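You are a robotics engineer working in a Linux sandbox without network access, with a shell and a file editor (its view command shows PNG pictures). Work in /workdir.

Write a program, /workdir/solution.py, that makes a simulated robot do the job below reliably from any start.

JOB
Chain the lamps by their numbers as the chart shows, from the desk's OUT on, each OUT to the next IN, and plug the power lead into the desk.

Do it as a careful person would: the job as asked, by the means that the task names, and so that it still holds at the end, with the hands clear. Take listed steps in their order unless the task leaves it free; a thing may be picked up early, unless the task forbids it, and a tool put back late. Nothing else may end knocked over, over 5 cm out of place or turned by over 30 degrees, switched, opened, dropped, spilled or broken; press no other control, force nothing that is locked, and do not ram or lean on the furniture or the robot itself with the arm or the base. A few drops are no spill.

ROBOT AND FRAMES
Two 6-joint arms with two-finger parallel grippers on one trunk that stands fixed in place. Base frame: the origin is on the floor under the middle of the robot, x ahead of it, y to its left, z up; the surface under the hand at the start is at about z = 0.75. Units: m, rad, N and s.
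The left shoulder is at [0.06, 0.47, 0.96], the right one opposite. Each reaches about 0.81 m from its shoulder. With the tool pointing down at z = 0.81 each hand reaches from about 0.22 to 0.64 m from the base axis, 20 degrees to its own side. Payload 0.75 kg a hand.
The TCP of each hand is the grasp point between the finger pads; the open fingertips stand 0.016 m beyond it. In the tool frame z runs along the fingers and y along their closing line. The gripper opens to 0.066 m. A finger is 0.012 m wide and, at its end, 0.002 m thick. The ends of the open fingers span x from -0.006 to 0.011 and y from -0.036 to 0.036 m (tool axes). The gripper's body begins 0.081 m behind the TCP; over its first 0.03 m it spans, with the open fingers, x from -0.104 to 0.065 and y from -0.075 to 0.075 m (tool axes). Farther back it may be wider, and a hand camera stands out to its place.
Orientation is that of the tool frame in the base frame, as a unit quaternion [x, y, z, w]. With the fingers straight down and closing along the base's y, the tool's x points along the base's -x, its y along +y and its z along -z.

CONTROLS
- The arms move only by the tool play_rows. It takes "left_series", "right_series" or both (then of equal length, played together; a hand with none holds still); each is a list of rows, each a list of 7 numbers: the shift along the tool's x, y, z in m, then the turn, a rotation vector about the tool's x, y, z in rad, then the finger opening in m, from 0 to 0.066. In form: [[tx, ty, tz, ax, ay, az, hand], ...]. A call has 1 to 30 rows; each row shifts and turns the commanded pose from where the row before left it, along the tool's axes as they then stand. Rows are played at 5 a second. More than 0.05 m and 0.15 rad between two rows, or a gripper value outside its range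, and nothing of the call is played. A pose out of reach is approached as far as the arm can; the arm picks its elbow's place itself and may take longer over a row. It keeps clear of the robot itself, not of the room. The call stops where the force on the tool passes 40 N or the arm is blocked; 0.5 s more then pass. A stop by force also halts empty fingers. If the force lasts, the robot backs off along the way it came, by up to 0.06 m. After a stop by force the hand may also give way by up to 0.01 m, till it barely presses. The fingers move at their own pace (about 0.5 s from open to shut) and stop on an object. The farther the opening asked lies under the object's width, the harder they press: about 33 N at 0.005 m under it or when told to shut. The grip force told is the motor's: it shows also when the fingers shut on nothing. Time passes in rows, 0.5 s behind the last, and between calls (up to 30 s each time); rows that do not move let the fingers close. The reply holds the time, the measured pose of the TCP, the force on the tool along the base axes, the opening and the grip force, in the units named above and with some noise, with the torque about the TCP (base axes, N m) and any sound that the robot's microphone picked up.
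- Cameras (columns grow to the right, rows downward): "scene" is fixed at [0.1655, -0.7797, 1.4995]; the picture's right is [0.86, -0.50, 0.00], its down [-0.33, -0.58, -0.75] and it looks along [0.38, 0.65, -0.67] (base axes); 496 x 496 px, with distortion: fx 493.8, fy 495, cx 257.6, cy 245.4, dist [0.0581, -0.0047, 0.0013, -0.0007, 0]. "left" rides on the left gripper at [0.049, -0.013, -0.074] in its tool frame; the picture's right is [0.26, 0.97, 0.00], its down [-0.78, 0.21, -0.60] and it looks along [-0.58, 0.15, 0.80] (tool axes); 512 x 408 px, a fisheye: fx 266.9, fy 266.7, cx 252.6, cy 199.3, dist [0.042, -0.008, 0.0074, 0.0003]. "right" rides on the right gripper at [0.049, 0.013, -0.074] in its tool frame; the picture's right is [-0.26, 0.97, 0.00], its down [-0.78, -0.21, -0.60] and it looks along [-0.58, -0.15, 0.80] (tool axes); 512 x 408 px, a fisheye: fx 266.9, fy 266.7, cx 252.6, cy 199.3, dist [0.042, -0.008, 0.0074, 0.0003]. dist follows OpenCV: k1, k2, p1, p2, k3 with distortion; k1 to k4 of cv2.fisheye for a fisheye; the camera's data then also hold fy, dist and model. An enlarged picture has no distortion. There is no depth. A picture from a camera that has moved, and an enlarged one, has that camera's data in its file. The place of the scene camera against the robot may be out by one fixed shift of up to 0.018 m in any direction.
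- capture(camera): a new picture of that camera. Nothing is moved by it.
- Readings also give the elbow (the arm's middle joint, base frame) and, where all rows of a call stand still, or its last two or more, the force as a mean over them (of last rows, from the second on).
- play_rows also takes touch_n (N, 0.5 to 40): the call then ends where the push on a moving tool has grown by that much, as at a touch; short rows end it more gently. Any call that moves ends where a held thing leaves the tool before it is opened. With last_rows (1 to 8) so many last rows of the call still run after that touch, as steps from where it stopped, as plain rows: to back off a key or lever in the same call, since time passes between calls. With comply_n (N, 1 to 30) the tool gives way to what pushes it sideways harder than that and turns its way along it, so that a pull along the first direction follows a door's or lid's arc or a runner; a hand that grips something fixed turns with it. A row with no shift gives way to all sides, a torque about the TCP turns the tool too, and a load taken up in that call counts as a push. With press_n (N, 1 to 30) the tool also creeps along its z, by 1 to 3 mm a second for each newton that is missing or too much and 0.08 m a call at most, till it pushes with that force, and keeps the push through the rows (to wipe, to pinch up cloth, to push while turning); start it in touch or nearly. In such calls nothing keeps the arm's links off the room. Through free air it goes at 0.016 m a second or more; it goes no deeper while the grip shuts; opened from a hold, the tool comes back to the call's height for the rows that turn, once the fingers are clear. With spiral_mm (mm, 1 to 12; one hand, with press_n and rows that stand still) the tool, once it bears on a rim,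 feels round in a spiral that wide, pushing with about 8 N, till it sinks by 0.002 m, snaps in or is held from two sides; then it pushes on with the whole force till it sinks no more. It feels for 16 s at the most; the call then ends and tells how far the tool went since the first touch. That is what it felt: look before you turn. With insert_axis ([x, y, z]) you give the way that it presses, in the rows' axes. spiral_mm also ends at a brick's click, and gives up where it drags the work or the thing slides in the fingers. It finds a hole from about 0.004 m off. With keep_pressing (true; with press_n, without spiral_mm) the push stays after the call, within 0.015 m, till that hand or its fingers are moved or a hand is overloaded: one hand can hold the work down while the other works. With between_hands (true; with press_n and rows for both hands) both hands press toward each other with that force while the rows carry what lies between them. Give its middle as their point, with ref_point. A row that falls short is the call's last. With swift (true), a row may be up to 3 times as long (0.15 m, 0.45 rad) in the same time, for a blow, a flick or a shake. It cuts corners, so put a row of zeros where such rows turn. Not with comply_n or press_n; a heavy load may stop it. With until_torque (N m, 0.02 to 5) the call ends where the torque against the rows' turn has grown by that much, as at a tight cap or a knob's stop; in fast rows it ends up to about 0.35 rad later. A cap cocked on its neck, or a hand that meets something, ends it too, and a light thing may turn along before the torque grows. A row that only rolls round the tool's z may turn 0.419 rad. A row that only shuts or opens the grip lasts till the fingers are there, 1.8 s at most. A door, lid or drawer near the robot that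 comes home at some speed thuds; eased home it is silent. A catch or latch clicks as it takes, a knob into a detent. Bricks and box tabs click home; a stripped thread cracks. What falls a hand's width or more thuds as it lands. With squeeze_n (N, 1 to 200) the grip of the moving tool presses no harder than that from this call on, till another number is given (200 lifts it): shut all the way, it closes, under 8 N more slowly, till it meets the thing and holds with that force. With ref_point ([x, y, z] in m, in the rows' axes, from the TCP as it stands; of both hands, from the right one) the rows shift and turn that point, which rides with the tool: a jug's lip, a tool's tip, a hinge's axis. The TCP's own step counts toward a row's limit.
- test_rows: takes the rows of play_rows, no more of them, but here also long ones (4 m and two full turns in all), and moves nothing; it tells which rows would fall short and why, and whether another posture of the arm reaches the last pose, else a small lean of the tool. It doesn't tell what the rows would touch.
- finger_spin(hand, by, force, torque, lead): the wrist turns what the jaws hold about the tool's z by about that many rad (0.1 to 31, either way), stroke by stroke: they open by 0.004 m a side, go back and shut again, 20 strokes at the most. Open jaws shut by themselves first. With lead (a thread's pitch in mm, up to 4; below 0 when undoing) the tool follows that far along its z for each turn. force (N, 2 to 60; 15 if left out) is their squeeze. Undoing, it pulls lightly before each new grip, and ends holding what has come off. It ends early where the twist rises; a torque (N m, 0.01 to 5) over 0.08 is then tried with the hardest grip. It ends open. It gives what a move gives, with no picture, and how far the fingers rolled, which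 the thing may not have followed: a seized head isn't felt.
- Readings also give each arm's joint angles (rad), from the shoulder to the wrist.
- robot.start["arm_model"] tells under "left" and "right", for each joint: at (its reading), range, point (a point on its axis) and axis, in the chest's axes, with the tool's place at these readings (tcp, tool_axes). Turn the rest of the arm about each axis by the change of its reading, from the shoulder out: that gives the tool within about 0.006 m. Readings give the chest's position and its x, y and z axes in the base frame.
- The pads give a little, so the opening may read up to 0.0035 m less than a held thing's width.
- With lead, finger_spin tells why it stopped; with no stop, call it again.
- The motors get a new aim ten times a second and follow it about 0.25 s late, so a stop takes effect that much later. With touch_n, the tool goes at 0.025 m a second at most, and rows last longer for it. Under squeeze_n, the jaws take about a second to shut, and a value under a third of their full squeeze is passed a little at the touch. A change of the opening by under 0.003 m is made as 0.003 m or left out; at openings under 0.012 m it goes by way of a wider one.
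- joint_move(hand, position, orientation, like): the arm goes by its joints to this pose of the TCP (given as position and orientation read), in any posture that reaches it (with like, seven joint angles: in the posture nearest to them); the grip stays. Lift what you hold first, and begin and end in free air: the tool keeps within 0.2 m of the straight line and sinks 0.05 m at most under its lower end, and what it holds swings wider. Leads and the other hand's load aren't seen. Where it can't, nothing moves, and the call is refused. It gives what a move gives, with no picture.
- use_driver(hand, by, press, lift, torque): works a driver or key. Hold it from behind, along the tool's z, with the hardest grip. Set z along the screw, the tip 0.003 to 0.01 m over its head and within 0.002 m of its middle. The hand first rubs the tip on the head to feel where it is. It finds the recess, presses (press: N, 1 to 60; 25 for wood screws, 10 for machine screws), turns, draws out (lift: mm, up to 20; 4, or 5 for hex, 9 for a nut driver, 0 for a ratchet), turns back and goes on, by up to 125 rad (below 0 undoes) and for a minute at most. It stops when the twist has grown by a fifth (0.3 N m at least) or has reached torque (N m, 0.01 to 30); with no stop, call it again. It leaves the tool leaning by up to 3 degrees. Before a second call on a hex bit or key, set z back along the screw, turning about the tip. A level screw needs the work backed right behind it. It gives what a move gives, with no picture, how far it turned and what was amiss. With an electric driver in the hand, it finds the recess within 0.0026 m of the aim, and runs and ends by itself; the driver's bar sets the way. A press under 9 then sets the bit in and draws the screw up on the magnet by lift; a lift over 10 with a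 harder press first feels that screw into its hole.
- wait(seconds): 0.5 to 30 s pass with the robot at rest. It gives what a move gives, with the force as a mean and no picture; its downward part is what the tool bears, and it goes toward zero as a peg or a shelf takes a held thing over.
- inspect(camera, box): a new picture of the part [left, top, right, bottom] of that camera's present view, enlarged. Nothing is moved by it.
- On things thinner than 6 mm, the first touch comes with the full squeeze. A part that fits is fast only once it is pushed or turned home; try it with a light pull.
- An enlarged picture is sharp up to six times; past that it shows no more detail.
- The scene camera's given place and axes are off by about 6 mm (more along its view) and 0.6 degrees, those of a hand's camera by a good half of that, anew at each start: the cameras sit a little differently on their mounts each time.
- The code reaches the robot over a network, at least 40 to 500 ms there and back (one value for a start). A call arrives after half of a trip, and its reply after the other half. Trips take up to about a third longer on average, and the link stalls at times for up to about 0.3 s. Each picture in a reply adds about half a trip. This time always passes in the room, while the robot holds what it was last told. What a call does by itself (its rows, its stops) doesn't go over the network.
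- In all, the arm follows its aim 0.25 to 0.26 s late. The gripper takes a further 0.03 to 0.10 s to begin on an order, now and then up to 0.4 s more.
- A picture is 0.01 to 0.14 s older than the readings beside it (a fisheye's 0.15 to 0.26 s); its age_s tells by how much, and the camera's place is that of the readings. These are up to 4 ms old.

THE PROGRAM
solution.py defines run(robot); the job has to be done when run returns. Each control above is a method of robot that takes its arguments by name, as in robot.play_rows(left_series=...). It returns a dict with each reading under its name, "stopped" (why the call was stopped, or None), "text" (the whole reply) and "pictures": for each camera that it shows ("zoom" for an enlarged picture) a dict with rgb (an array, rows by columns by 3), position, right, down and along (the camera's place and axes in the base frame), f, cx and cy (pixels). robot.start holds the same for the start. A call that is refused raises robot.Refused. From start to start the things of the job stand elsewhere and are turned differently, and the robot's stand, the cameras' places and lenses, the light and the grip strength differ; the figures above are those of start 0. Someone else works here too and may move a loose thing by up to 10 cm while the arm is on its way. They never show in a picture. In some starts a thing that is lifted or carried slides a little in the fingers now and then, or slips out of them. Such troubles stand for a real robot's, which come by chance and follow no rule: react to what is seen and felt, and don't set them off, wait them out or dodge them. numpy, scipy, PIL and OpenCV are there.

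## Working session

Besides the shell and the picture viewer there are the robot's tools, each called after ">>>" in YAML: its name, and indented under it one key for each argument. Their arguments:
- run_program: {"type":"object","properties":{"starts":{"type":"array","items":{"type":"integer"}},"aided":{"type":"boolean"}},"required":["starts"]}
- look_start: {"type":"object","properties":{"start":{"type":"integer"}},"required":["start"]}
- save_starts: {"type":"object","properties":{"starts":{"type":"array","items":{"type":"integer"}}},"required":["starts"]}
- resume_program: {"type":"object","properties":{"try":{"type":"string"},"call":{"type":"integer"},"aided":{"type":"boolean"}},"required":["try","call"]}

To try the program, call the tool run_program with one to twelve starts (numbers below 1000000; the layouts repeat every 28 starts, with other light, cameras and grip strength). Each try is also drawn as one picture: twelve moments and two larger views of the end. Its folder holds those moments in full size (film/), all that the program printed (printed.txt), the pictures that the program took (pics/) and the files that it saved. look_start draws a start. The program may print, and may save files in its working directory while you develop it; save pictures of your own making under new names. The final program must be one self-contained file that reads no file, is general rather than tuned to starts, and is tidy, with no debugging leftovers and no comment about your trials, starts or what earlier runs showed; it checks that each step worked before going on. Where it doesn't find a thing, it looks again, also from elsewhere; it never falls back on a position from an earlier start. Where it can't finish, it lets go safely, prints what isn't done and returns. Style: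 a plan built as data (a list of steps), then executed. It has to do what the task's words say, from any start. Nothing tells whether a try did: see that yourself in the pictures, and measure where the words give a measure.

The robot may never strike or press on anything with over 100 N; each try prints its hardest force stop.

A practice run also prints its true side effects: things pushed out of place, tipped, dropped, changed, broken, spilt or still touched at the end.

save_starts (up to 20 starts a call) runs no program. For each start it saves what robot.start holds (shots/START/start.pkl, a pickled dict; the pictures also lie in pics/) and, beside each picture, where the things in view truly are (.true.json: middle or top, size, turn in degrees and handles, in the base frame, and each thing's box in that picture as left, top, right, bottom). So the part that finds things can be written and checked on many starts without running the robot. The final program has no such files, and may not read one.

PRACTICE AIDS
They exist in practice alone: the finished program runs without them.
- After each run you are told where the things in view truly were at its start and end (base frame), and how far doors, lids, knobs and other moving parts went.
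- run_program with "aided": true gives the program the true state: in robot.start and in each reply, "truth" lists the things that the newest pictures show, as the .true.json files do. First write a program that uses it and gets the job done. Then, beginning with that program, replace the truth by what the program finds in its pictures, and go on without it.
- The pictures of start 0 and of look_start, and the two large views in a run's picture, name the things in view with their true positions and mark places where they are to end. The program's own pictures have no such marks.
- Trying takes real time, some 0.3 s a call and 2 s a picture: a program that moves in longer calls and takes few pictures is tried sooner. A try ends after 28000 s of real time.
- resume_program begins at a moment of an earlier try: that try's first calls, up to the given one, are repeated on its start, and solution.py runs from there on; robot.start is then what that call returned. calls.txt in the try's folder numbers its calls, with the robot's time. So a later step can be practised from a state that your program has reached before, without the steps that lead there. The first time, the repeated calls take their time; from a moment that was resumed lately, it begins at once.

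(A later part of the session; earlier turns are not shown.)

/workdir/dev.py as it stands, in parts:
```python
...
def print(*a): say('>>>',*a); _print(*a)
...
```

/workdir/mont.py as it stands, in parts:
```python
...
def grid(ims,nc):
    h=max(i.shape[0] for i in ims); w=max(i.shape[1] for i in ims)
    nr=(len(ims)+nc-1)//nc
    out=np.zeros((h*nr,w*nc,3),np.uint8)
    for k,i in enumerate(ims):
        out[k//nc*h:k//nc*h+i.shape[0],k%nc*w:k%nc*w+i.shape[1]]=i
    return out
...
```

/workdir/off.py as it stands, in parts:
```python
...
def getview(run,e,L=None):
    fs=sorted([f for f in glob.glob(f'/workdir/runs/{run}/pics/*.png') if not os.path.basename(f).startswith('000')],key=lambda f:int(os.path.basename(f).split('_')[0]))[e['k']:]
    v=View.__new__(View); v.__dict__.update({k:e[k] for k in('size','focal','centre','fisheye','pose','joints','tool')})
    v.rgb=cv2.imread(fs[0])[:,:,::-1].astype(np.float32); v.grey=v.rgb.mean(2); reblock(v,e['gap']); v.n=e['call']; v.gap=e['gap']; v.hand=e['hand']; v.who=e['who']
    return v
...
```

>>> run_program:
  starts: [1000,1001,1002,1003,1004,1005,1006,1007,1008,1009,1010,1011]

```text
start 1000: the program ran to its end; ended at 736 s after 645 calls; force stops 0; side effects: none; picture: runs/032_start1000/film.png
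truly, at the start (base frame, m): yellow lead middle [0.307, 0.14, 0.753]; yellow plug middle [0.414, 0.132, 0.757], turned -110.0 degrees; yellow plug middle [0.395, 0.079, 0.757], turned -110.0 degrees; red lead middle [0.304, -0.055, 0.753]; red plug middle [0.395, 0.001, 0.757], turned -76.0 degrees; red plug middle [0.411, -0.053, 0.757], turned -74.0 degrees; white lead middle [0.299, -0.101, 0.756]; white plug middle [0.399, -0.14, 0.758], turned -128.0 degrees; white plug middle [0.364, -0.185, 0.757], turned -125.0 degrees; blue lead middle [0.36, -0.318, 0.753]; blue plug middle [0.427, -0.234, 0.757], turned -54.0 degrees; blue plug middle [0.46, -0.279, 0.757], turned -54.0 degrees; orange lead middle [0.236, -0.444, 0.752]; orange plug middle [0.323, -0.383, 0.757], turned -71.0 degrees; orange plug middle [0.342, -0.435, 0.757], turned -70.0 degrees; power lead middle [0.396, 0.296, 0.755]
truly, at the end (base frame, m): yellow lead middle [0.394, 0.118, 0.762]; yellow plug middle [0.496, 0.156, 0.774], turned -90.0 degrees; yellow plug middle [0.496, 0.078, 0.774], turned -90.0 degrees; red lead middle [0.405, -0.077, 0.761]; red plug middle [0.496, 0.022, 0.774], turned -89.0 degrees; red plug middle [0.495, -0.181, 0.774], turned -94.0 degrees; white lead middle [0.427, -0.171, 0.768]; white plug middle [0.494, -0.052, 0.774], turned -85.0 degrees; white plug middle [0.495, -0.237, 0.775], turned -93.0 degrees; blue lead middle [0.405, -0.205, 0.766]; blue plug middle [0.496, -0.107, 0.774], turned -89.0 degrees; blue plug middle [0.496, -0.306, 0.774], turned -91.0 degrees; orange lead middle [0.394, -0.396, 0.763]; orange plug middle [0.496, -0.363, 0.774], turned -90.0 degrees; orange plug middle [0.496, -0.433, 0.775], turned -93.0 degrees; power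 lead middle [0.416, 0.285, 0.759]

start 1001: the program ran to its end; ended at 653 s after 491 calls; force stops 0; side effects: none; picture: runs/032_start1001/film.png
truly, at the start (base frame, m): yellow lead middle [0.323, 0.077, 0.753]; yellow plug middle [0.43, 0.08, 0.757], turned -104.0 degrees; yellow plug middle [0.417, 0.025, 0.757], turned -104.0 degrees; red lead middle [0.29, -0.062, 0.753]; red plug middle [0.396, -0.043, 0.757], turned -95.0 degrees; red plug middle [0.391, -0.099, 0.757], turned -95.0 degrees; white lead middle [0.339, -0.228, 0.755]; white plug middle [0.414, -0.152, 0.757], turned -59.0 degrees; white plug middle [0.442, -0.2, 0.757], turned -59.0 degrees; blue lead middle [0.294, -0.259, 0.754]; blue plug middle [0.397, -0.288, 0.758], turned -121.0 degrees; blue plug middle [0.369, -0.338, 0.757], turned -121.0 degrees; orange lead middle [0.24, -0.404, 0.752]; orange plug middle [0.347, -0.394, 0.757], turned -100.0 degrees; orange plug middle [0.337, -0.449, 0.757], turned -100.0 degrees; power lead middle [0.404, 0.223, 0.755]
truly, at the end (base frame, m): yellow lead middle [0.393, 0.067, 0.762]; yellow plug middle [0.496, 0.106, 0.774], turned -90.0 degrees; yellow plug middle [0.495, 0.028, 0.774], turned -90.0 degrees; red lead middle [0.406, -0.128, 0.763]; red plug middle [0.496, -0.029, 0.774], turned -89.0 degrees; red plug middle [0.496, -0.228, 0.774], turned -91.0 degrees; white lead middle [0.403, -0.193, 0.762]; white plug middle [0.496, -0.101, 0.774], turned -90.0 degrees; white plug middle [0.496, -0.284, 0.774], turned -92.0 degrees; blue lead middle [0.406, -0.254, 0.763]; blue plug middle [0.496, -0.157, 0.774], turned -89.0 degrees; blue plug middle [0.496, -0.356, 0.774], turned -91.0 degrees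; orange lead middle [0.394, -0.448, 0.762]; orange plug middle [0.496, -0.412, 0.774], turned -90.0 degrees; orange plug middle [0.496, -0.486, 0.774], turned -90.0 degrees; power lead middle [0.417, 0.237, 0.759]

start 1002: the program ran to its end; ended at 572 s after 504 calls; force stops 0; side effects: none; picture: runs/032_start1002/film.png
truly, at the start (base frame, m): yellow lead middle [0.385, 0.016, 0.753]; yellow plug middle [0.478, 0.069, 0.757], turned -76.0 degrees; yellow plug middle [0.492, 0.014, 0.757], turned -76.0 degrees; red lead middle [0.351, -0.091, 0.753]; red plug middle [0.458, -0.1, 0.757], turned -110.0 degrees; red plug middle [0.439, -0.153, 0.757], turned -110.0 degrees; white lead middle [0.353, -0.253, 0.753]; white plug middle [0.458, -0.236, 0.757], turned -96.0 degrees; white plug middle [0.453, -0.292, 0.757], turned -96.0 degrees; blue lead middle [0.392, -0.4, 0.753]; blue plug middle [0.487, -0.348, 0.757], turned -76.0 degrees; blue plug middle [0.5, -0.403, 0.757], turned -76.0 degrees; orange lead middle [0.348, -0.558, 0.753]; orange plug middle [0.436, -0.497, 0.757], turned -70.0 degrees; orange plug middle [0.455, -0.549, 0.757], turned -70.0 degrees; power lead middle [0.443, 0.204, 0.755]
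truly, at the end (base frame, m): yellow lead middle [0.444, 0.018, 0.762]; yellow plug middle [0.546, 0.055, 0.774], turned -90.0 degrees; yellow plug middle [0.546, -0.022, 0.774], turned -90.0 degrees; red lead middle [0.455, -0.177, 0.762]; red plug middle [0.546, -0.079, 0.774], turned -89.0 degrees; red plug middle [0.546, -0.278, 0.774], turned -91.0 degrees; white lead middle [0.453, -0.243, 0.762]; white plug middle [0.546, -0.151, 0.774], turned -89.0 degrees; white plug middle [0.546, -0.334, 0.774], turned -91.0 degrees; blue lead middle [0.454, -0.304, 0.764]; blue plug middle [0.546, -0.207, 0.774], turned -89.0 degrees; blue plug middle [0.546, -0.405, 0.774], turned -92.0 degrees; orange lead middle [0.444, -0.502, 0.762]; orange plug middle [0.546, -0.462, 0.774], turned -90.0 degrees; orange plug middle [0.546, -0.543, 0.774], turned -90.0 degrees; power lead middle [0.467, 0.179, 0.759]

start 1003: the program ran to its end; ended at 588 s after 480 calls; force stops 0; side effects: none; picture: runs/032_start1003/film.png
truly, at the start (base frame, m): yellow lead middle [0.277, 0.09, 0.753]; yellow plug middle [0.361, 0.157, 0.757], turned -67.0 degrees; yellow plug middle [0.383, 0.106, 0.757], turned -67.0 degrees; red lead middle [0.257, -0.044, 0.753]; red plug middle [0.323, 0.041, 0.757], turned -53.0 degrees; red plug middle [0.357, -0.004, 0.757], turned -53.0 degrees; white lead middle [0.268, -0.201, 0.753]; white plug middle [0.35, -0.132, 0.757], turned -65.0 degrees; white plug middle [0.374, -0.183, 0.757], turned -65.0 degrees; blue lead middle [0.25, -0.301, 0.753]; blue plug middle [0.336, -0.236, 0.757], turned -68.0 degrees; blue plug middle [0.357, -0.288, 0.757], turned -68.0 degrees; orange lead middle [0.287, -0.453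, 0.753]; orange plug middle [0.388, -0.419, 0.757], turned -87.0 degrees; orange plug middle [0.391, -0.475, 0.757], turned -87.0 degrees; power lead middle [0.337, 0.313, 0.755]
truly, at the end (base frame, m): yellow lead middle [0.344, 0.118, 0.762]; yellow plug middle [0.446, 0.155, 0.774], turned -90.0 degrees; yellow plug middle [0.446, 0.079, 0.774], turned -90.0 degrees; red lead middle [0.356, -0.077, 0.762]; red plug middle [0.446, 0.022, 0.774], turned -89.0 degrees; red plug middle [0.446, -0.179, 0.774], turned -92.0 degrees; white lead middle [0.352, -0.142, 0.763]; white plug middle [0.446, -0.051, 0.774], turned -89.0 degrees; white plug middle [0.446, -0.234, 0.774], turned -93.0 degrees; blue lead middle [0.355, -0.206, 0.766]; blue plug middle [0.446, -0.107, 0.774], turned -89.0 degrees; blue plug middle [0.446, -0.307, 0.774], turned -91.0 degrees; orange lead middle [0.343, -0.399, 0.762]; orange plug middle [0.445, -0.363, 0.774], turned -89.0 degrees; orange plug middle [0.446, -0.434, 0.774], turned -90.0 degrees; power lead middle [0.367, 0.279, 0.758]

start 1004: the program ran to its end; ended at 697 s after 510 calls; force stops 0; side effects: none; picture: runs/032_start1004/film.png
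truly, at the start (base frame, m): yellow lead middle [0.355, 0.23, 0.753]; yellow plug middle [0.462, 0.231, 0.757], turned -104.0 degrees; yellow plug middle [0.448, 0.177, 0.757], turned -104.0 degrees; red lead middle [0.246, 0.072, 0.753]; red plug middle [0.334, 0.134, 0.757], turned -70.0 degrees; red plug middle [0.353, 0.081, 0.757], turned -70.0 degrees; white lead middle [0.3, -0.077, 0.753]; white plug middle [0.368, 0.005, 0.757], turned -55.0 degrees; white plug middle [0.401, -0.041, 0.757], turned -55.0 degrees; blue lead middle [0.327, -0.198, 0.753]; blue plug middle [0.433, -0.177, 0.757], turned -94.0 degrees; blue plug middle [0.429, -0.233, 0.757], turned -94.0 degrees; orange lead middle [0.263, -0.365, 0.753]; orange plug middle [0.337, -0.288, 0.757], turned -59.0 degrees; orange plug middle [0.366, -0.335, 0.757], turned -59.0 degrees; power lead middle [0.397, 0.397, 0.755]
truly, at the end (base frame, m): yellow lead middle [0.394, 0.218, 0.762]; yellow plug middle [0.496, 0.255, 0.774], turned -90.0 degrees; yellow plug middle [0.496, 0.179, 0.774], turned -90.0 degrees; red lead middle [0.406, 0.022, 0.764]; red plug middle [0.496, 0.122, 0.774], turned -89.0 degrees; red plug middle [0.496, -0.078, 0.774], turned -91.0 degrees; white lead middle [0.403, -0.044, 0.762]; white plug middle [0.496, 0.05, 0.774], turned -88.0 degrees; white plug middle [0.496, -0.134, 0.774], turned -91.0 degrees; blue lead middle [0.405, -0.105, 0.765]; blue plug middle [0.496, -0.006, 0.774], turned -90.0 degrees; blue plug middle [0.496, -0.206, 0.774], turned -91.0 degrees; orange lead middle [0.394, -0.298, 0.763]; orange plug middle [0.496, -0.262, 0.774], turned -90.0 degrees; orange plug middle [0.496, -0.335, 0.774], turned -90.0 degrees; power lead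 middle [0.416, 0.385, 0.76]

start 1005: the program ran to its end; ended at 597 s after 512 calls; force stops 0; side effects: none; picture: runs/032_start1005/film.png
truly, at the start (base frame, m): yellow lead middle [0.331, 0.048, 0.753]; yellow plug middle [0.438, 0.057, 0.757], turned -100.0 degrees; yellow plug middle [0.428, 0.002, 0.757], turned -100.0 degrees; red lead middle [0.317, -0.103, 0.753]; red plug middle [0.414, -0.058, 0.757], turned -80.0 degrees; red plug middle [0.424, -0.113, 0.757], turned -80.0 degrees; white lead middle [0.317, -0.275, 0.755]; white plug middle [0.388, -0.196, 0.758], turned -58.0 degrees; white plug middle [0.42, -0.244, 0.758], turned -57.0 degrees; blue lead middle [0.324, -0.268, 0.755]; blue plug middle [0.426, -0.303, 0.758], turned -123.0 degrees; blue plug middle [0.396, -0.348, 0.758], turned -125.0 degrees; orange lead middle [0.3, -0.442, 0.753]; orange plug middle [0.407, -0.447, 0.757], turned -108.0 degrees; orange plug middle [0.39, -0.5, 0.757], turned -108.0 degrees; power lead middle [0.397, 0.247, 0.755]
truly, at the end (base frame, m): yellow lead middle [0.394, 0.068, 0.762]; yellow plug middle [0.496, 0.106, 0.774], turned -90.0 degrees; yellow plug middle [0.496, 0.028, 0.774], turned -90.0 degrees; red lead middle [0.405, -0.127, 0.762]; red plug middle [0.496, -0.029, 0.774], turned -90.0 degrees; red plug middle [0.495, -0.227, 0.774], turned -92.0 degrees; white lead middle [0.401, -0.191, 0.764]; white plug middle [0.496, -0.102, 0.774], turned -89.0 degrees; blue lead middle [0.404, -0.256, 0.767]; blue plug middle [0.496, -0.355, 0.774], turned -91.0 degrees; orange lead middle [0.393, -0.447, 0.763]; orange plug middle [0.496, -0.412, 0.774], turned -90.0 degrees; orange plug middle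 [0.496, -0.483, 0.774], turned -92.0 degrees; power lead middle [0.416, 0.235, 0.759]; black plug middle [0.495, 0.176, 0.774], turned -91.0 degrees; number four lamp middle [0.557, -0.384, 0.823], turned -90.0 degrees
lamp 3's IN: the blue plug isn't seen in the fingers

start 1006: the program ran to its end; ended at 596 s after 525 calls; force stops 0; side effects: none; picture: runs/032_start1006/film.png
truly, at the start (base frame, m): yellow lead middle [0.344, 0.07, 0.753]; yellow plug middle [0.445, 0.107, 0.757], turned -85.0 degrees; yellow plug middle [0.45, 0.051, 0.757], turned -85.0 degrees; red lead middle [0.327, -0.069, 0.753]; red plug middle [0.412, -0.003, 0.757], turned -67.0 degrees; red plug middle [0.434, -0.054, 0.757], turned -67.0 degrees; white lead middle [0.374, -0.194, 0.753]; white plug middle [0.456, -0.126, 0.757], turned -65.0 degrees; white plug middle [0.48, -0.176, 0.757], turned -65.0 degrees; blue lead middle [0.319, -0.328, 0.753]; blue plug middle [0.399, -0.256, 0.757], turned -63.0 degrees; blue plug middle [0.425, -0.306, 0.757], turned -63.0 degrees; orange lead middle [0.324, -0.451, 0.753]; orange plug middle [0.429, -0.428, 0.757], turned -93.0 degrees; orange plug middle [0.426, -0.484, 0.757], turned -93.0 degrees; power lead middle [0.451, 0.249, 0.755]
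truly, at the end (base frame, m): yellow lead middle [0.444, 0.07, 0.762]; yellow plug middle [0.546, 0.113, 0.774], turned -90.0 degrees; yellow plug middle [0.546, 0.028, 0.774], turned -90.0 degrees; red lead middle [0.455, -0.127, 0.764]; red plug middle [0.546, -0.028, 0.774], turned -89.0 degrees; red plug middle [0.546, -0.228, 0.774], turned -92.0 degrees; white lead middle [0.452, -0.195, 0.762]; white plug middle [0.546, -0.101, 0.774], turned -87.0 degrees; white plug middle [0.546, -0.283, 0.774], turned -93.0 degrees; blue lead middle [0.454, -0.256, 0.765]; blue plug middle [0.546, -0.355, 0.774], turned -92.0 degrees; orange lead middle [0.444, -0.449, 0.762]; orange plug middle [0.547, -0.412, 0.774], turned -90.0 degrees; orange plug middle [0.546, -0.489, 0.774], turned -91.0 degrees; power lead middle [0.466, 0.232, 0.759]; black plug middle [0.544, 0.182, 0.774], turned -88.0 degrees

start 1007: the program ran to its end; ended at 608 s after 500 calls; force stops 0; side effects: none; picture: runs/032_start1007/film.png
truly, at the start (base frame, m): yellow lead middle [0.317, 0.199, 0.753]; yellow plug middle [0.424, 0.194, 0.757], turned -108.0 degrees; yellow plug middle [0.407, 0.141, 0.757], turned -108.0 degrees; red lead middle [0.312, 0.018, 0.753]; red plug middle [0.417, 0.038, 0.757], turned -95.0 degrees; red plug middle [0.413, -0.018, 0.757], turned -95.0 degrees; white lead middle [0.243, -0.146, 0.752]; white plug middle [0.308, -0.061, 0.757], turned -53.0 degrees; white plug middle [0.342, -0.106, 0.757], turned -53.0 degrees; blue lead middle [0.3, -0.251, 0.753]; blue plug middle [0.381, -0.181, 0.757], turned -64.0 degrees; blue plug middle [0.406, -0.231, 0.757], turned -64.0 degrees; orange lead middle [0.306, -0.403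, 0.753]; orange plug middle [0.392, -0.339, 0.757], turned -68.0 degrees; orange plug middle [0.413, -0.391, 0.757], turned -68.0 degrees; power lead middle [0.396, 0.335, 0.755]
truly, at the end (base frame, m): yellow lead middle [0.393, 0.168, 0.762]; yellow plug middle [0.495, 0.206, 0.774], turned -90.0 degrees; yellow plug middle [0.496, 0.129, 0.774], turned -90.0 degrees; red lead middle [0.406, -0.028, 0.762]; red plug middle [0.496, 0.072, 0.774], turned -88.0 degrees; red plug middle [0.496, -0.129, 0.774], turned -91.0 degrees; white lead middle [0.403, -0.095, 0.762]; white plug middle [0.496, 0.0, 0.774], turned -90.0 degrees; white plug middle [0.496, -0.185, 0.774], turned -91.0 degrees; blue lead middle [0.405, -0.155, 0.764]; blue plug middle [0.496, -0.056, 0.774], turned -90.0 degrees; blue plug middle [0.497, -0.256, 0.774], turned -91.0 degrees; orange lead middle [0.394, -0.347, 0.763]; orange plug middle [0.496, -0.312, 0.774], turned -90.0 degrees; orange plug middle [0.496, -0.384, 0.774], turned -91.0 degrees; power lead middle [0.416, 0.337, 0.759]
lamp 2's IN: the red plug has turned in the fingers

start 1008: the program ran to its end; ended at 524 s after 462 calls; force stops 0; side effects: none; picture: runs/032_start1008/film.png
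truly, at the start (base frame, m): yellow lead middle [0.295, 0.181, 0.753]; yellow plug middle [0.401, 0.199, 0.757], turned -96.0 degrees; yellow plug middle [0.395, 0.143, 0.757], turned -96.0 degrees; red lead middle [0.35, -0.024, 0.753]; red plug middle [0.457, -0.016, 0.757], turned -101.0 degrees; red plug middle [0.447, -0.071, 0.757], turned -101.0 degrees; white lead middle [0.276, -0.152, 0.753]; white plug middle [0.375, -0.113, 0.757], turned -83.0 degrees; white plug middle [0.382, -0.168, 0.757], turned -83.0 degrees; blue lead middle [0.244, -0.232, 0.753]; blue plug middle [0.351, -0.24, 0.757], turned -110.0 degrees; blue plug middle [0.332, -0.293, 0.757], turned -110.0 degrees; orange lead middle [0.303, -0.431, 0.753]; orange plug middle [0.399, -0.383, 0.757], turned -79.0 degrees; orange plug middle [0.41, -0.438, 0.757], turned -79.0 degrees; power lead middle [0.401, 0.298, 0.755]
truly, at the end (base frame, m): yellow lead middle [0.394, 0.118, 0.762]; yellow plug middle [0.496, 0.156, 0.774], turned -90.0 degrees; yellow plug middle [0.496, 0.078, 0.774], turned -90.0 degrees; red lead middle [0.406, -0.078, 0.762]; red plug middle [0.496, 0.022, 0.774], turned -89.0 degrees; red plug middle [0.496, -0.178, 0.774], turned -91.0 degrees; white lead middle [0.403, -0.143, 0.763]; white plug middle [0.496, -0.051, 0.774], turned -89.0 degrees; white plug middle [0.496, -0.234, 0.774], turned -91.0 degrees; blue lead middle [0.405, -0.205, 0.764]; blue plug middle [0.496, -0.107, 0.774], turned -89.0 degrees; blue plug middle [0.496, -0.306, 0.774], turned -91.0 degrees; orange lead middle [0.394, -0.397, 0.763]; orange plug middle [0.496, -0.362, 0.774], turned -90.0 degrees; orange plug middle [0.496, -0.433, 0.774], turned -90.0 degrees; power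 lead middle [0.416, 0.283, 0.759]

start 1009: the program ran to its end; ended at 668 s after 515 calls; force stops 0; side effects: none; picture: runs/032_start1009/film.png
truly, at the start (base frame, m): yellow lead middle [0.329, 0.146, 0.753]; yellow plug middle [0.418, 0.205, 0.757], turned -72.0 degrees; yellow plug middle [0.436, 0.152, 0.757], turned -71.0 degrees; red lead middle [0.402, 0.016, 0.753]; red plug middle [0.509, 0.03, 0.757], turned -98.0 degrees; red plug middle [0.501, -0.026, 0.757], turned -98.0 degrees; white lead middle [0.351, -0.142, 0.753]; white plug middle [0.443, -0.088, 0.757], turned -74.0 degrees; white plug middle [0.458, -0.142, 0.757], turned -74.0 degrees; blue lead middle [0.352, -0.242, 0.753]; blue plug middle [0.451, -0.198, 0.757], turned -81.0 degrees; blue plug middle [0.459, -0.253, 0.757], turned -81.0 degrees; orange lead middle [0.32, -0.362, 0.753]; orange plug middle [0.427, -0.349, 0.757], turned -98.0 degrees; orange plug middle [0.418, -0.405, 0.757], turned -98.0 degrees; power lead middle [0.447, 0.294, 0.755]
truly, at the end (base frame, m): yellow lead middle [0.444, 0.122, 0.762]; yellow plug middle [0.546, 0.163, 0.774], turned -90.0 degrees; yellow plug middle [0.546, 0.079, 0.774], turned -90.0 degrees; red lead middle [0.455, -0.076, 0.764]; red plug middle [0.546, 0.022, 0.774], turned -89.0 degrees; red plug middle [0.546, -0.177, 0.774], turned -92.0 degrees; white lead middle [0.453, -0.144, 0.761]; white plug middle [0.546, -0.051, 0.774], turned -90.0 degrees; white plug middle [0.546, -0.234, 0.774], turned -91.0 degrees; blue lead middle [0.455, -0.205, 0.765]; blue plug middle [0.546, -0.107, 0.774], turned -90.0 degrees; blue plug middle [0.546, -0.306, 0.774], turned -92.0 degrees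; orange lead middle [0.444, -0.396, 0.762]; orange plug middle [0.546, -0.362, 0.774], turned -90.0 degrees; orange plug middle [0.546, -0.434, 0.773], turned -90.0 degrees; power lead middle [0.466, 0.293, 0.759]

start 1010: the program ran to its end; ended at 611 s after 531 calls; force stops 0; side effects: none; picture: runs/032_start1010/film.png
truly, at the start (base frame, m): yellow lead middle [0.369, 0.207, 0.753]; yellow plug middle [0.476, 0.195, 0.757], turned -112.0 degrees; yellow plug middle [0.455, 0.143, 0.757], turned -112.0 degrees; red lead middle [0.394, 0.069, 0.753]; red plug middle [0.501, 0.056, 0.757], turned -112.0 degrees; red plug middle [0.48, 0.004, 0.757], turned -112.0 degrees; white lead middle [0.342, -0.108, 0.753]; white plug middle [0.417, -0.031, 0.757], turned -59.0 degrees; white plug middle [0.446, -0.079, 0.757], turned -59.0 degrees; blue lead middle [0.32, -0.21, 0.753]; blue plug middle [0.421, -0.172, 0.757], turned -85.0 degrees; blue plug middle [0.426, -0.228, 0.757], turned -85.0 degrees; orange lead middle [0.368, -0.36, 0.753]; orange plug middle [0.466, -0.317, 0.757], turned -82.0 degrees; orange plug middle [0.475, -0.372, 0.757], turned -81.0 degrees; power lead middle [0.446, 0.348, 0.755]
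truly, at the end (base frame, m): yellow lead middle [0.444, 0.171, 0.762]; yellow plug middle [0.546, 0.211, 0.774], turned -90.0 degrees; yellow plug middle [0.546, 0.129, 0.774], turned -90.0 degrees; red lead middle [0.456, -0.028, 0.762]; red plug middle [0.546, 0.072, 0.774], turned -89.0 degrees; red plug middle [0.546, -0.128, 0.774], turned -91.0 degrees; white lead middle [0.453, -0.094, 0.762]; white plug middle [0.546, -0.002, 0.774], turned -90.0 degrees; white plug middle [0.546, -0.184, 0.774], turned -91.0 degrees; blue lead middle [0.455, -0.156, 0.765]; blue plug middle [0.546, -0.058, 0.774], turned -90.0 degrees; blue plug middle [0.546, -0.256, 0.774], turned -91.0 degrees; orange lead middle [0.444, -0.348, 0.763]; orange plug middle [0.546, -0.313, 0.774], turned -89.0 degrees; orange plug middle [0.546, -0.384, 0.774], turned -90.0 degrees; power lead middle [0.466, 0.337, 0.759]

start 1011: the program ran to its end; ended at 580 s after 492 calls; force stops 0; side effects: none; picture: runs/032_start1011/film.png
truly, at the start (base frame, m): yellow lead middle [0.398, 0.016, 0.753]; yellow plug middle [0.495, 0.06, 0.757], turned -81.0 degrees; yellow plug middle [0.504, 0.005, 0.757], turned -81.0 degrees; red lead middle [0.34, -0.162, 0.753]; red plug middle [0.427, -0.099, 0.757], turned -69.0 degrees; red plug middle [0.447, -0.151, 0.757], turned -69.0 degrees; white lead middle [0.272, -0.244, 0.752]; white plug middle [0.355, -0.175, 0.758], turned -65.0 degrees; white plug middle [0.378, -0.227, 0.757], turned -65.0 degrees; blue lead middle [0.377, -0.303, 0.753]; blue plug middle [0.484, -0.315, 0.757], turned -111.0 degrees; blue plug middle [0.463, -0.367, 0.757], turned -111.0 degrees; orange lead middle [0.36, -0.511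, 0.753]; orange plug middle [0.467, -0.508, 0.757], turned -104.0 degrees; orange plug middle [0.453, -0.562, 0.757], turned -104.0 degrees; power lead middle [0.436, 0.209, 0.755]
truly, at the end (base frame, m): yellow lead middle [0.444, 0.021, 0.762]; yellow plug middle [0.546, 0.062, 0.774], turned -90.0 degrees; yellow plug middle [0.546, -0.022, 0.774], turned -90.0 degrees; red lead middle [0.455, -0.177, 0.762]; red plug middle [0.546, -0.079, 0.774], turned -89.0 degrees; red plug middle [0.546, -0.278, 0.774], turned -92.0 degrees; white lead middle [0.453, -0.244, 0.764]; white plug middle [0.546, -0.151, 0.774], turned -90.0 degrees; white plug middle [0.546, -0.335, 0.774], turned -90.0 degrees; blue lead middle [0.455, -0.305, 0.763]; blue plug middle [0.546, -0.207, 0.774], turned -89.0 degrees; blue plug middle [0.546, -0.406, 0.774], turned -91.0 degrees; orange lead middle [0.443, -0.503, 0.761]; orange plug middle [0.546, -0.462, 0.774], turned -90.0 degrees; orange plug middle [0.546, -0.547, 0.774], turned -91.0 degrees; power lead middle [0.466, 0.182, 0.76]
```

View /workdir/runs/032_start1000/film.png

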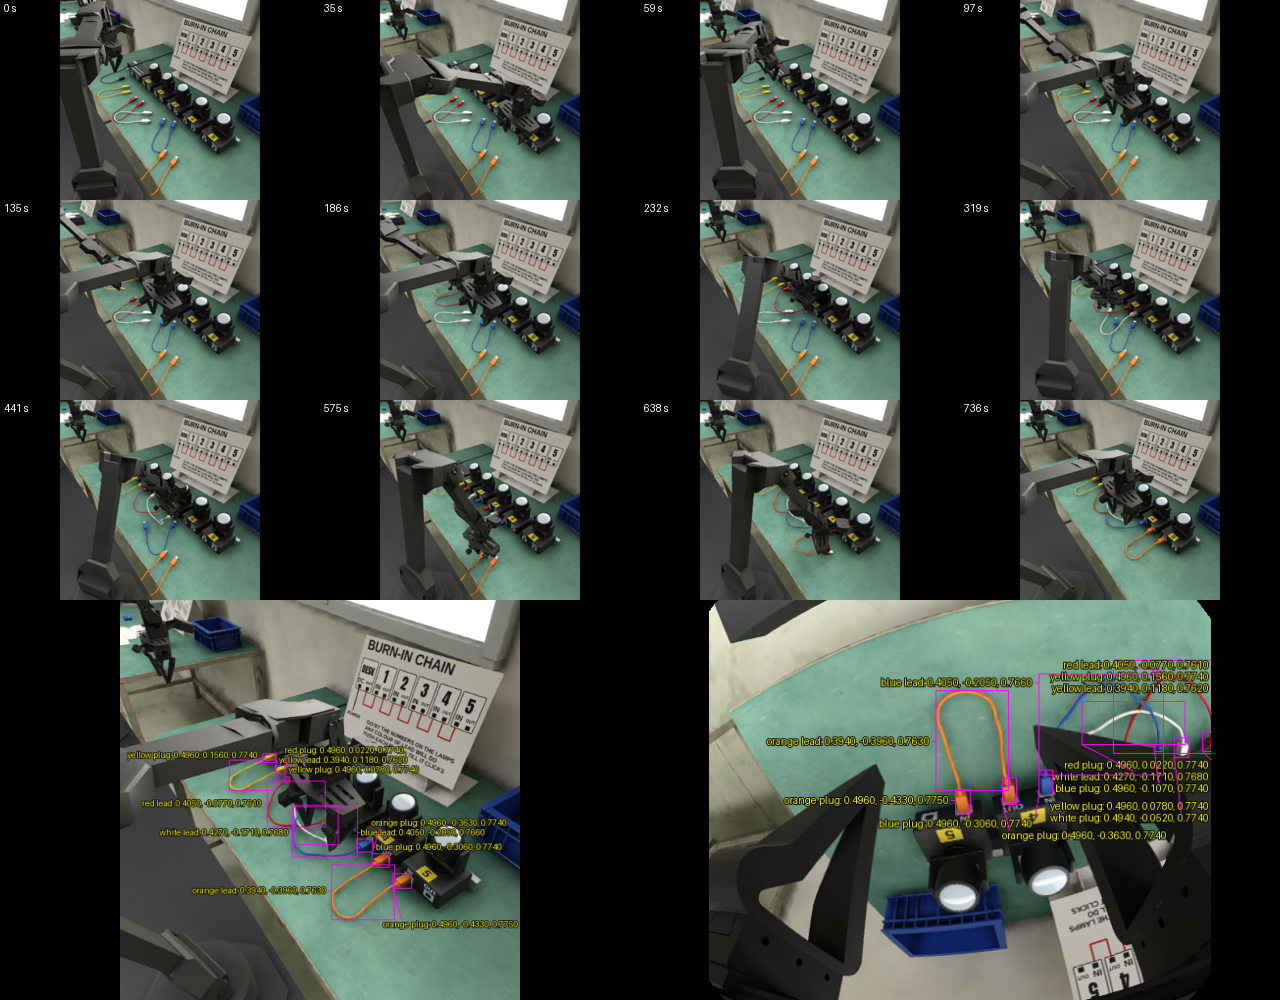

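```bash
cd /workdir && cat runs/032_start1000/printed.txt; head -5 runs/032_start1000/calls.txt | cut -c1-250; grep -n -i "snap\|pop\|heard" runs/032_start1000/calls.txt | cut -c1-200 | head -30; ls runs/032_start1000/pics/*.png | wc -l; cat vw.py; cat mont.py
```

```text
1 2.4 s play_rows
2 4.6 s play_rows
3 6.5 s play_rows
4 7.2 s inspect
5 8.9 s play_rows
193
from off import *
ims=[]; cols=4; nofit=False
for a in sys.argv[1:]:
    if a.startswith('-c'): cols=int(a[2:]); continue
    if a=='-n': nofit=True; continue
    run,sel=a.split(':'); run=run.replace('/','_start'); run=run.zfill(3+len(run)-run.index('_'))
    if sel[0].isdigit():
        s=set()
        for p in sel.split(','):
            b=list(map(int,p.split('-'))); s|=set(range(b[0],b[-1]+1))
        sel=s
    ims+=[draw(v,fits=not nofit) for v in views(run,sel)]
g=grid(ims,cols)
if g.shape[1]>1700: g=cv2.resize(g,None,fx=1700/g.shape[1],fy=1700/g.shape[1],interpolation=cv2.INTER_AREA)
save('a.png',g); print(len(ims))
import pickle,sys,cv2,numpy as np
def load(s): return pickle.load(open(f'/workdir/shots/{s}/start.pkl','rb'))
def grid(ims,nc):
    h=max(i.shape[0] for i in ims); w=max(i.shape[1] for i in ims)
    nr=(len(ims)+nc-1)//nc
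    out=np.zeros((h*nr,w*nc,3),np.uint8)
    for k,i in enumerate(ims):
        out[k//nc*h:k//nc*h+i.shape[0],k%nc*w:k%nc*w+i.shape[1]]=i
    return out
def save(n,im): cv2.imwrite('/workdir/v/'+n,im[:,:,::-1])
if __name__=='__main__':
    for j in range(0,28,9):
        save(f'scene{j}.png',grid([load(s)['pictures']['scene']['rgb'] for s in range(j,min(28,j+9))],3))
    d=load(0)
    save('s0.png',grid([cv2.resize(d['pictures'][c]['rgb'],None,fx=2,fy=2,interpolation=cv2.INTER_CUBIC) for c in ['left','right']],1))
```

```bash
cd /workdir && cat > pv.py <<'EOF'
import sys,glob,os,cv2,numpy as np
from mont import grid
run=sys.argv[1]; a,b=int(sys.argv[2]),int(sys.argv[3]); cols=int(sys.argv[4]) if len(sys.argv)>4 else 6
ims=[]
for f in sorted(glob.glob(f'runs/{run}/pics/*.png')):
    n=int(os.path.basename(f).split('_')[0])
    if a<=n<=b:
        im=cv2.imread(f); im=cv2.resize(im,(400,400*im.shape[0]//im.shape[1]),interpolation=cv2.INTER_AREA)
        cv2.putText(im,str(n),(4,22),0,0.8,(0,0,255),2); ims.append(im)
g=grid(ims,cols)
if g.shape[1]>1800: g=cv2.resize(g,None,fx=1800/g.shape[1],fy=1800/g.shape[1],interpolation=cv2.INTER_AREA)
cv2.imwrite('v/a.png',g); print(len(ims))
EOF
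ls runs/032_start1000/pics/*.png | sed 's/.*\///; s/_.*//' | tr '\n' ' '; python3 pv.py 032_start1000 170 340 8
```

```text
000 000 000 005 007 009 012 014 018 020 023 025 028 030 032 035 037 039 042 046 048 050 053 057 059 062 065 068 072 074 077 080 083 087 091 095 099 104 116 118 120 125 129 132 137 139 141 146 156 158 161 165 168 172 176 178 183 193 196 198 201 205 208 212 216 220 230 232 234 239 242 251 253 257 261 264 268 272 278 282 284 288 300 302 304 309 312 315 319 324 333 335 337 340 344 348 358 360 362 364 366 368 370 373 376 378 380 396 399 401 405 408 411 415 417 420 424 436 438 440 442 445 447 449 453 456 459 463 468 473 477 479 483 493 495 497 499 501 505 508 511 515 518 520 524 535 537 539 543 547 555 557 559 563 566 570 574 576 580 591 593 595 597 599 604 607 610 614 616 620 634 636 639 641 643 645 647 649 652 654 656 658 660 664 667 671 675 677 679 681 685 694 696 41
```

View /workdir/v/a.png

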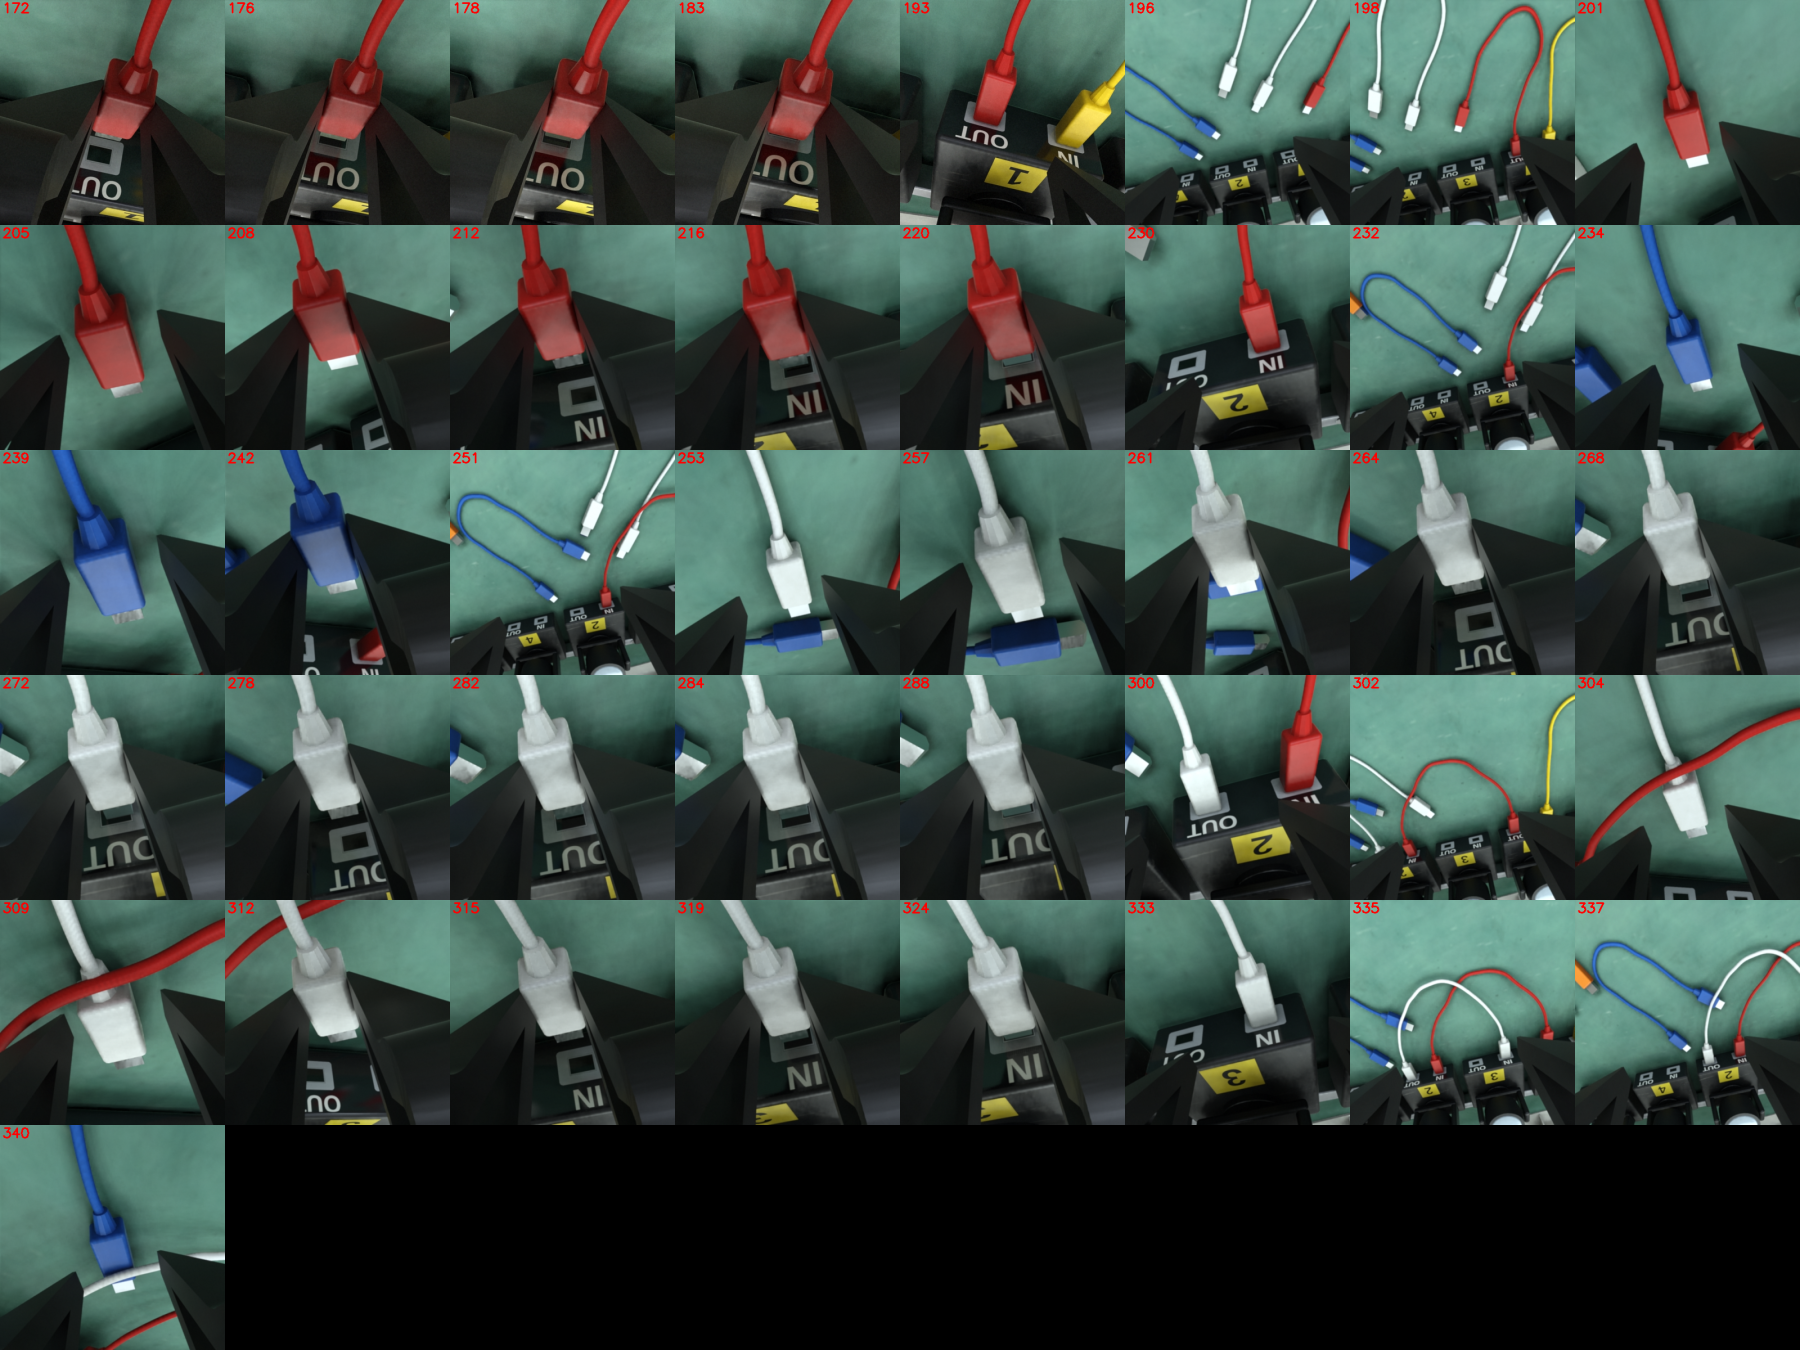

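```bash
cd /workdir && python3 pv.py 032_start1000 337 500 7
```

```text
45
```

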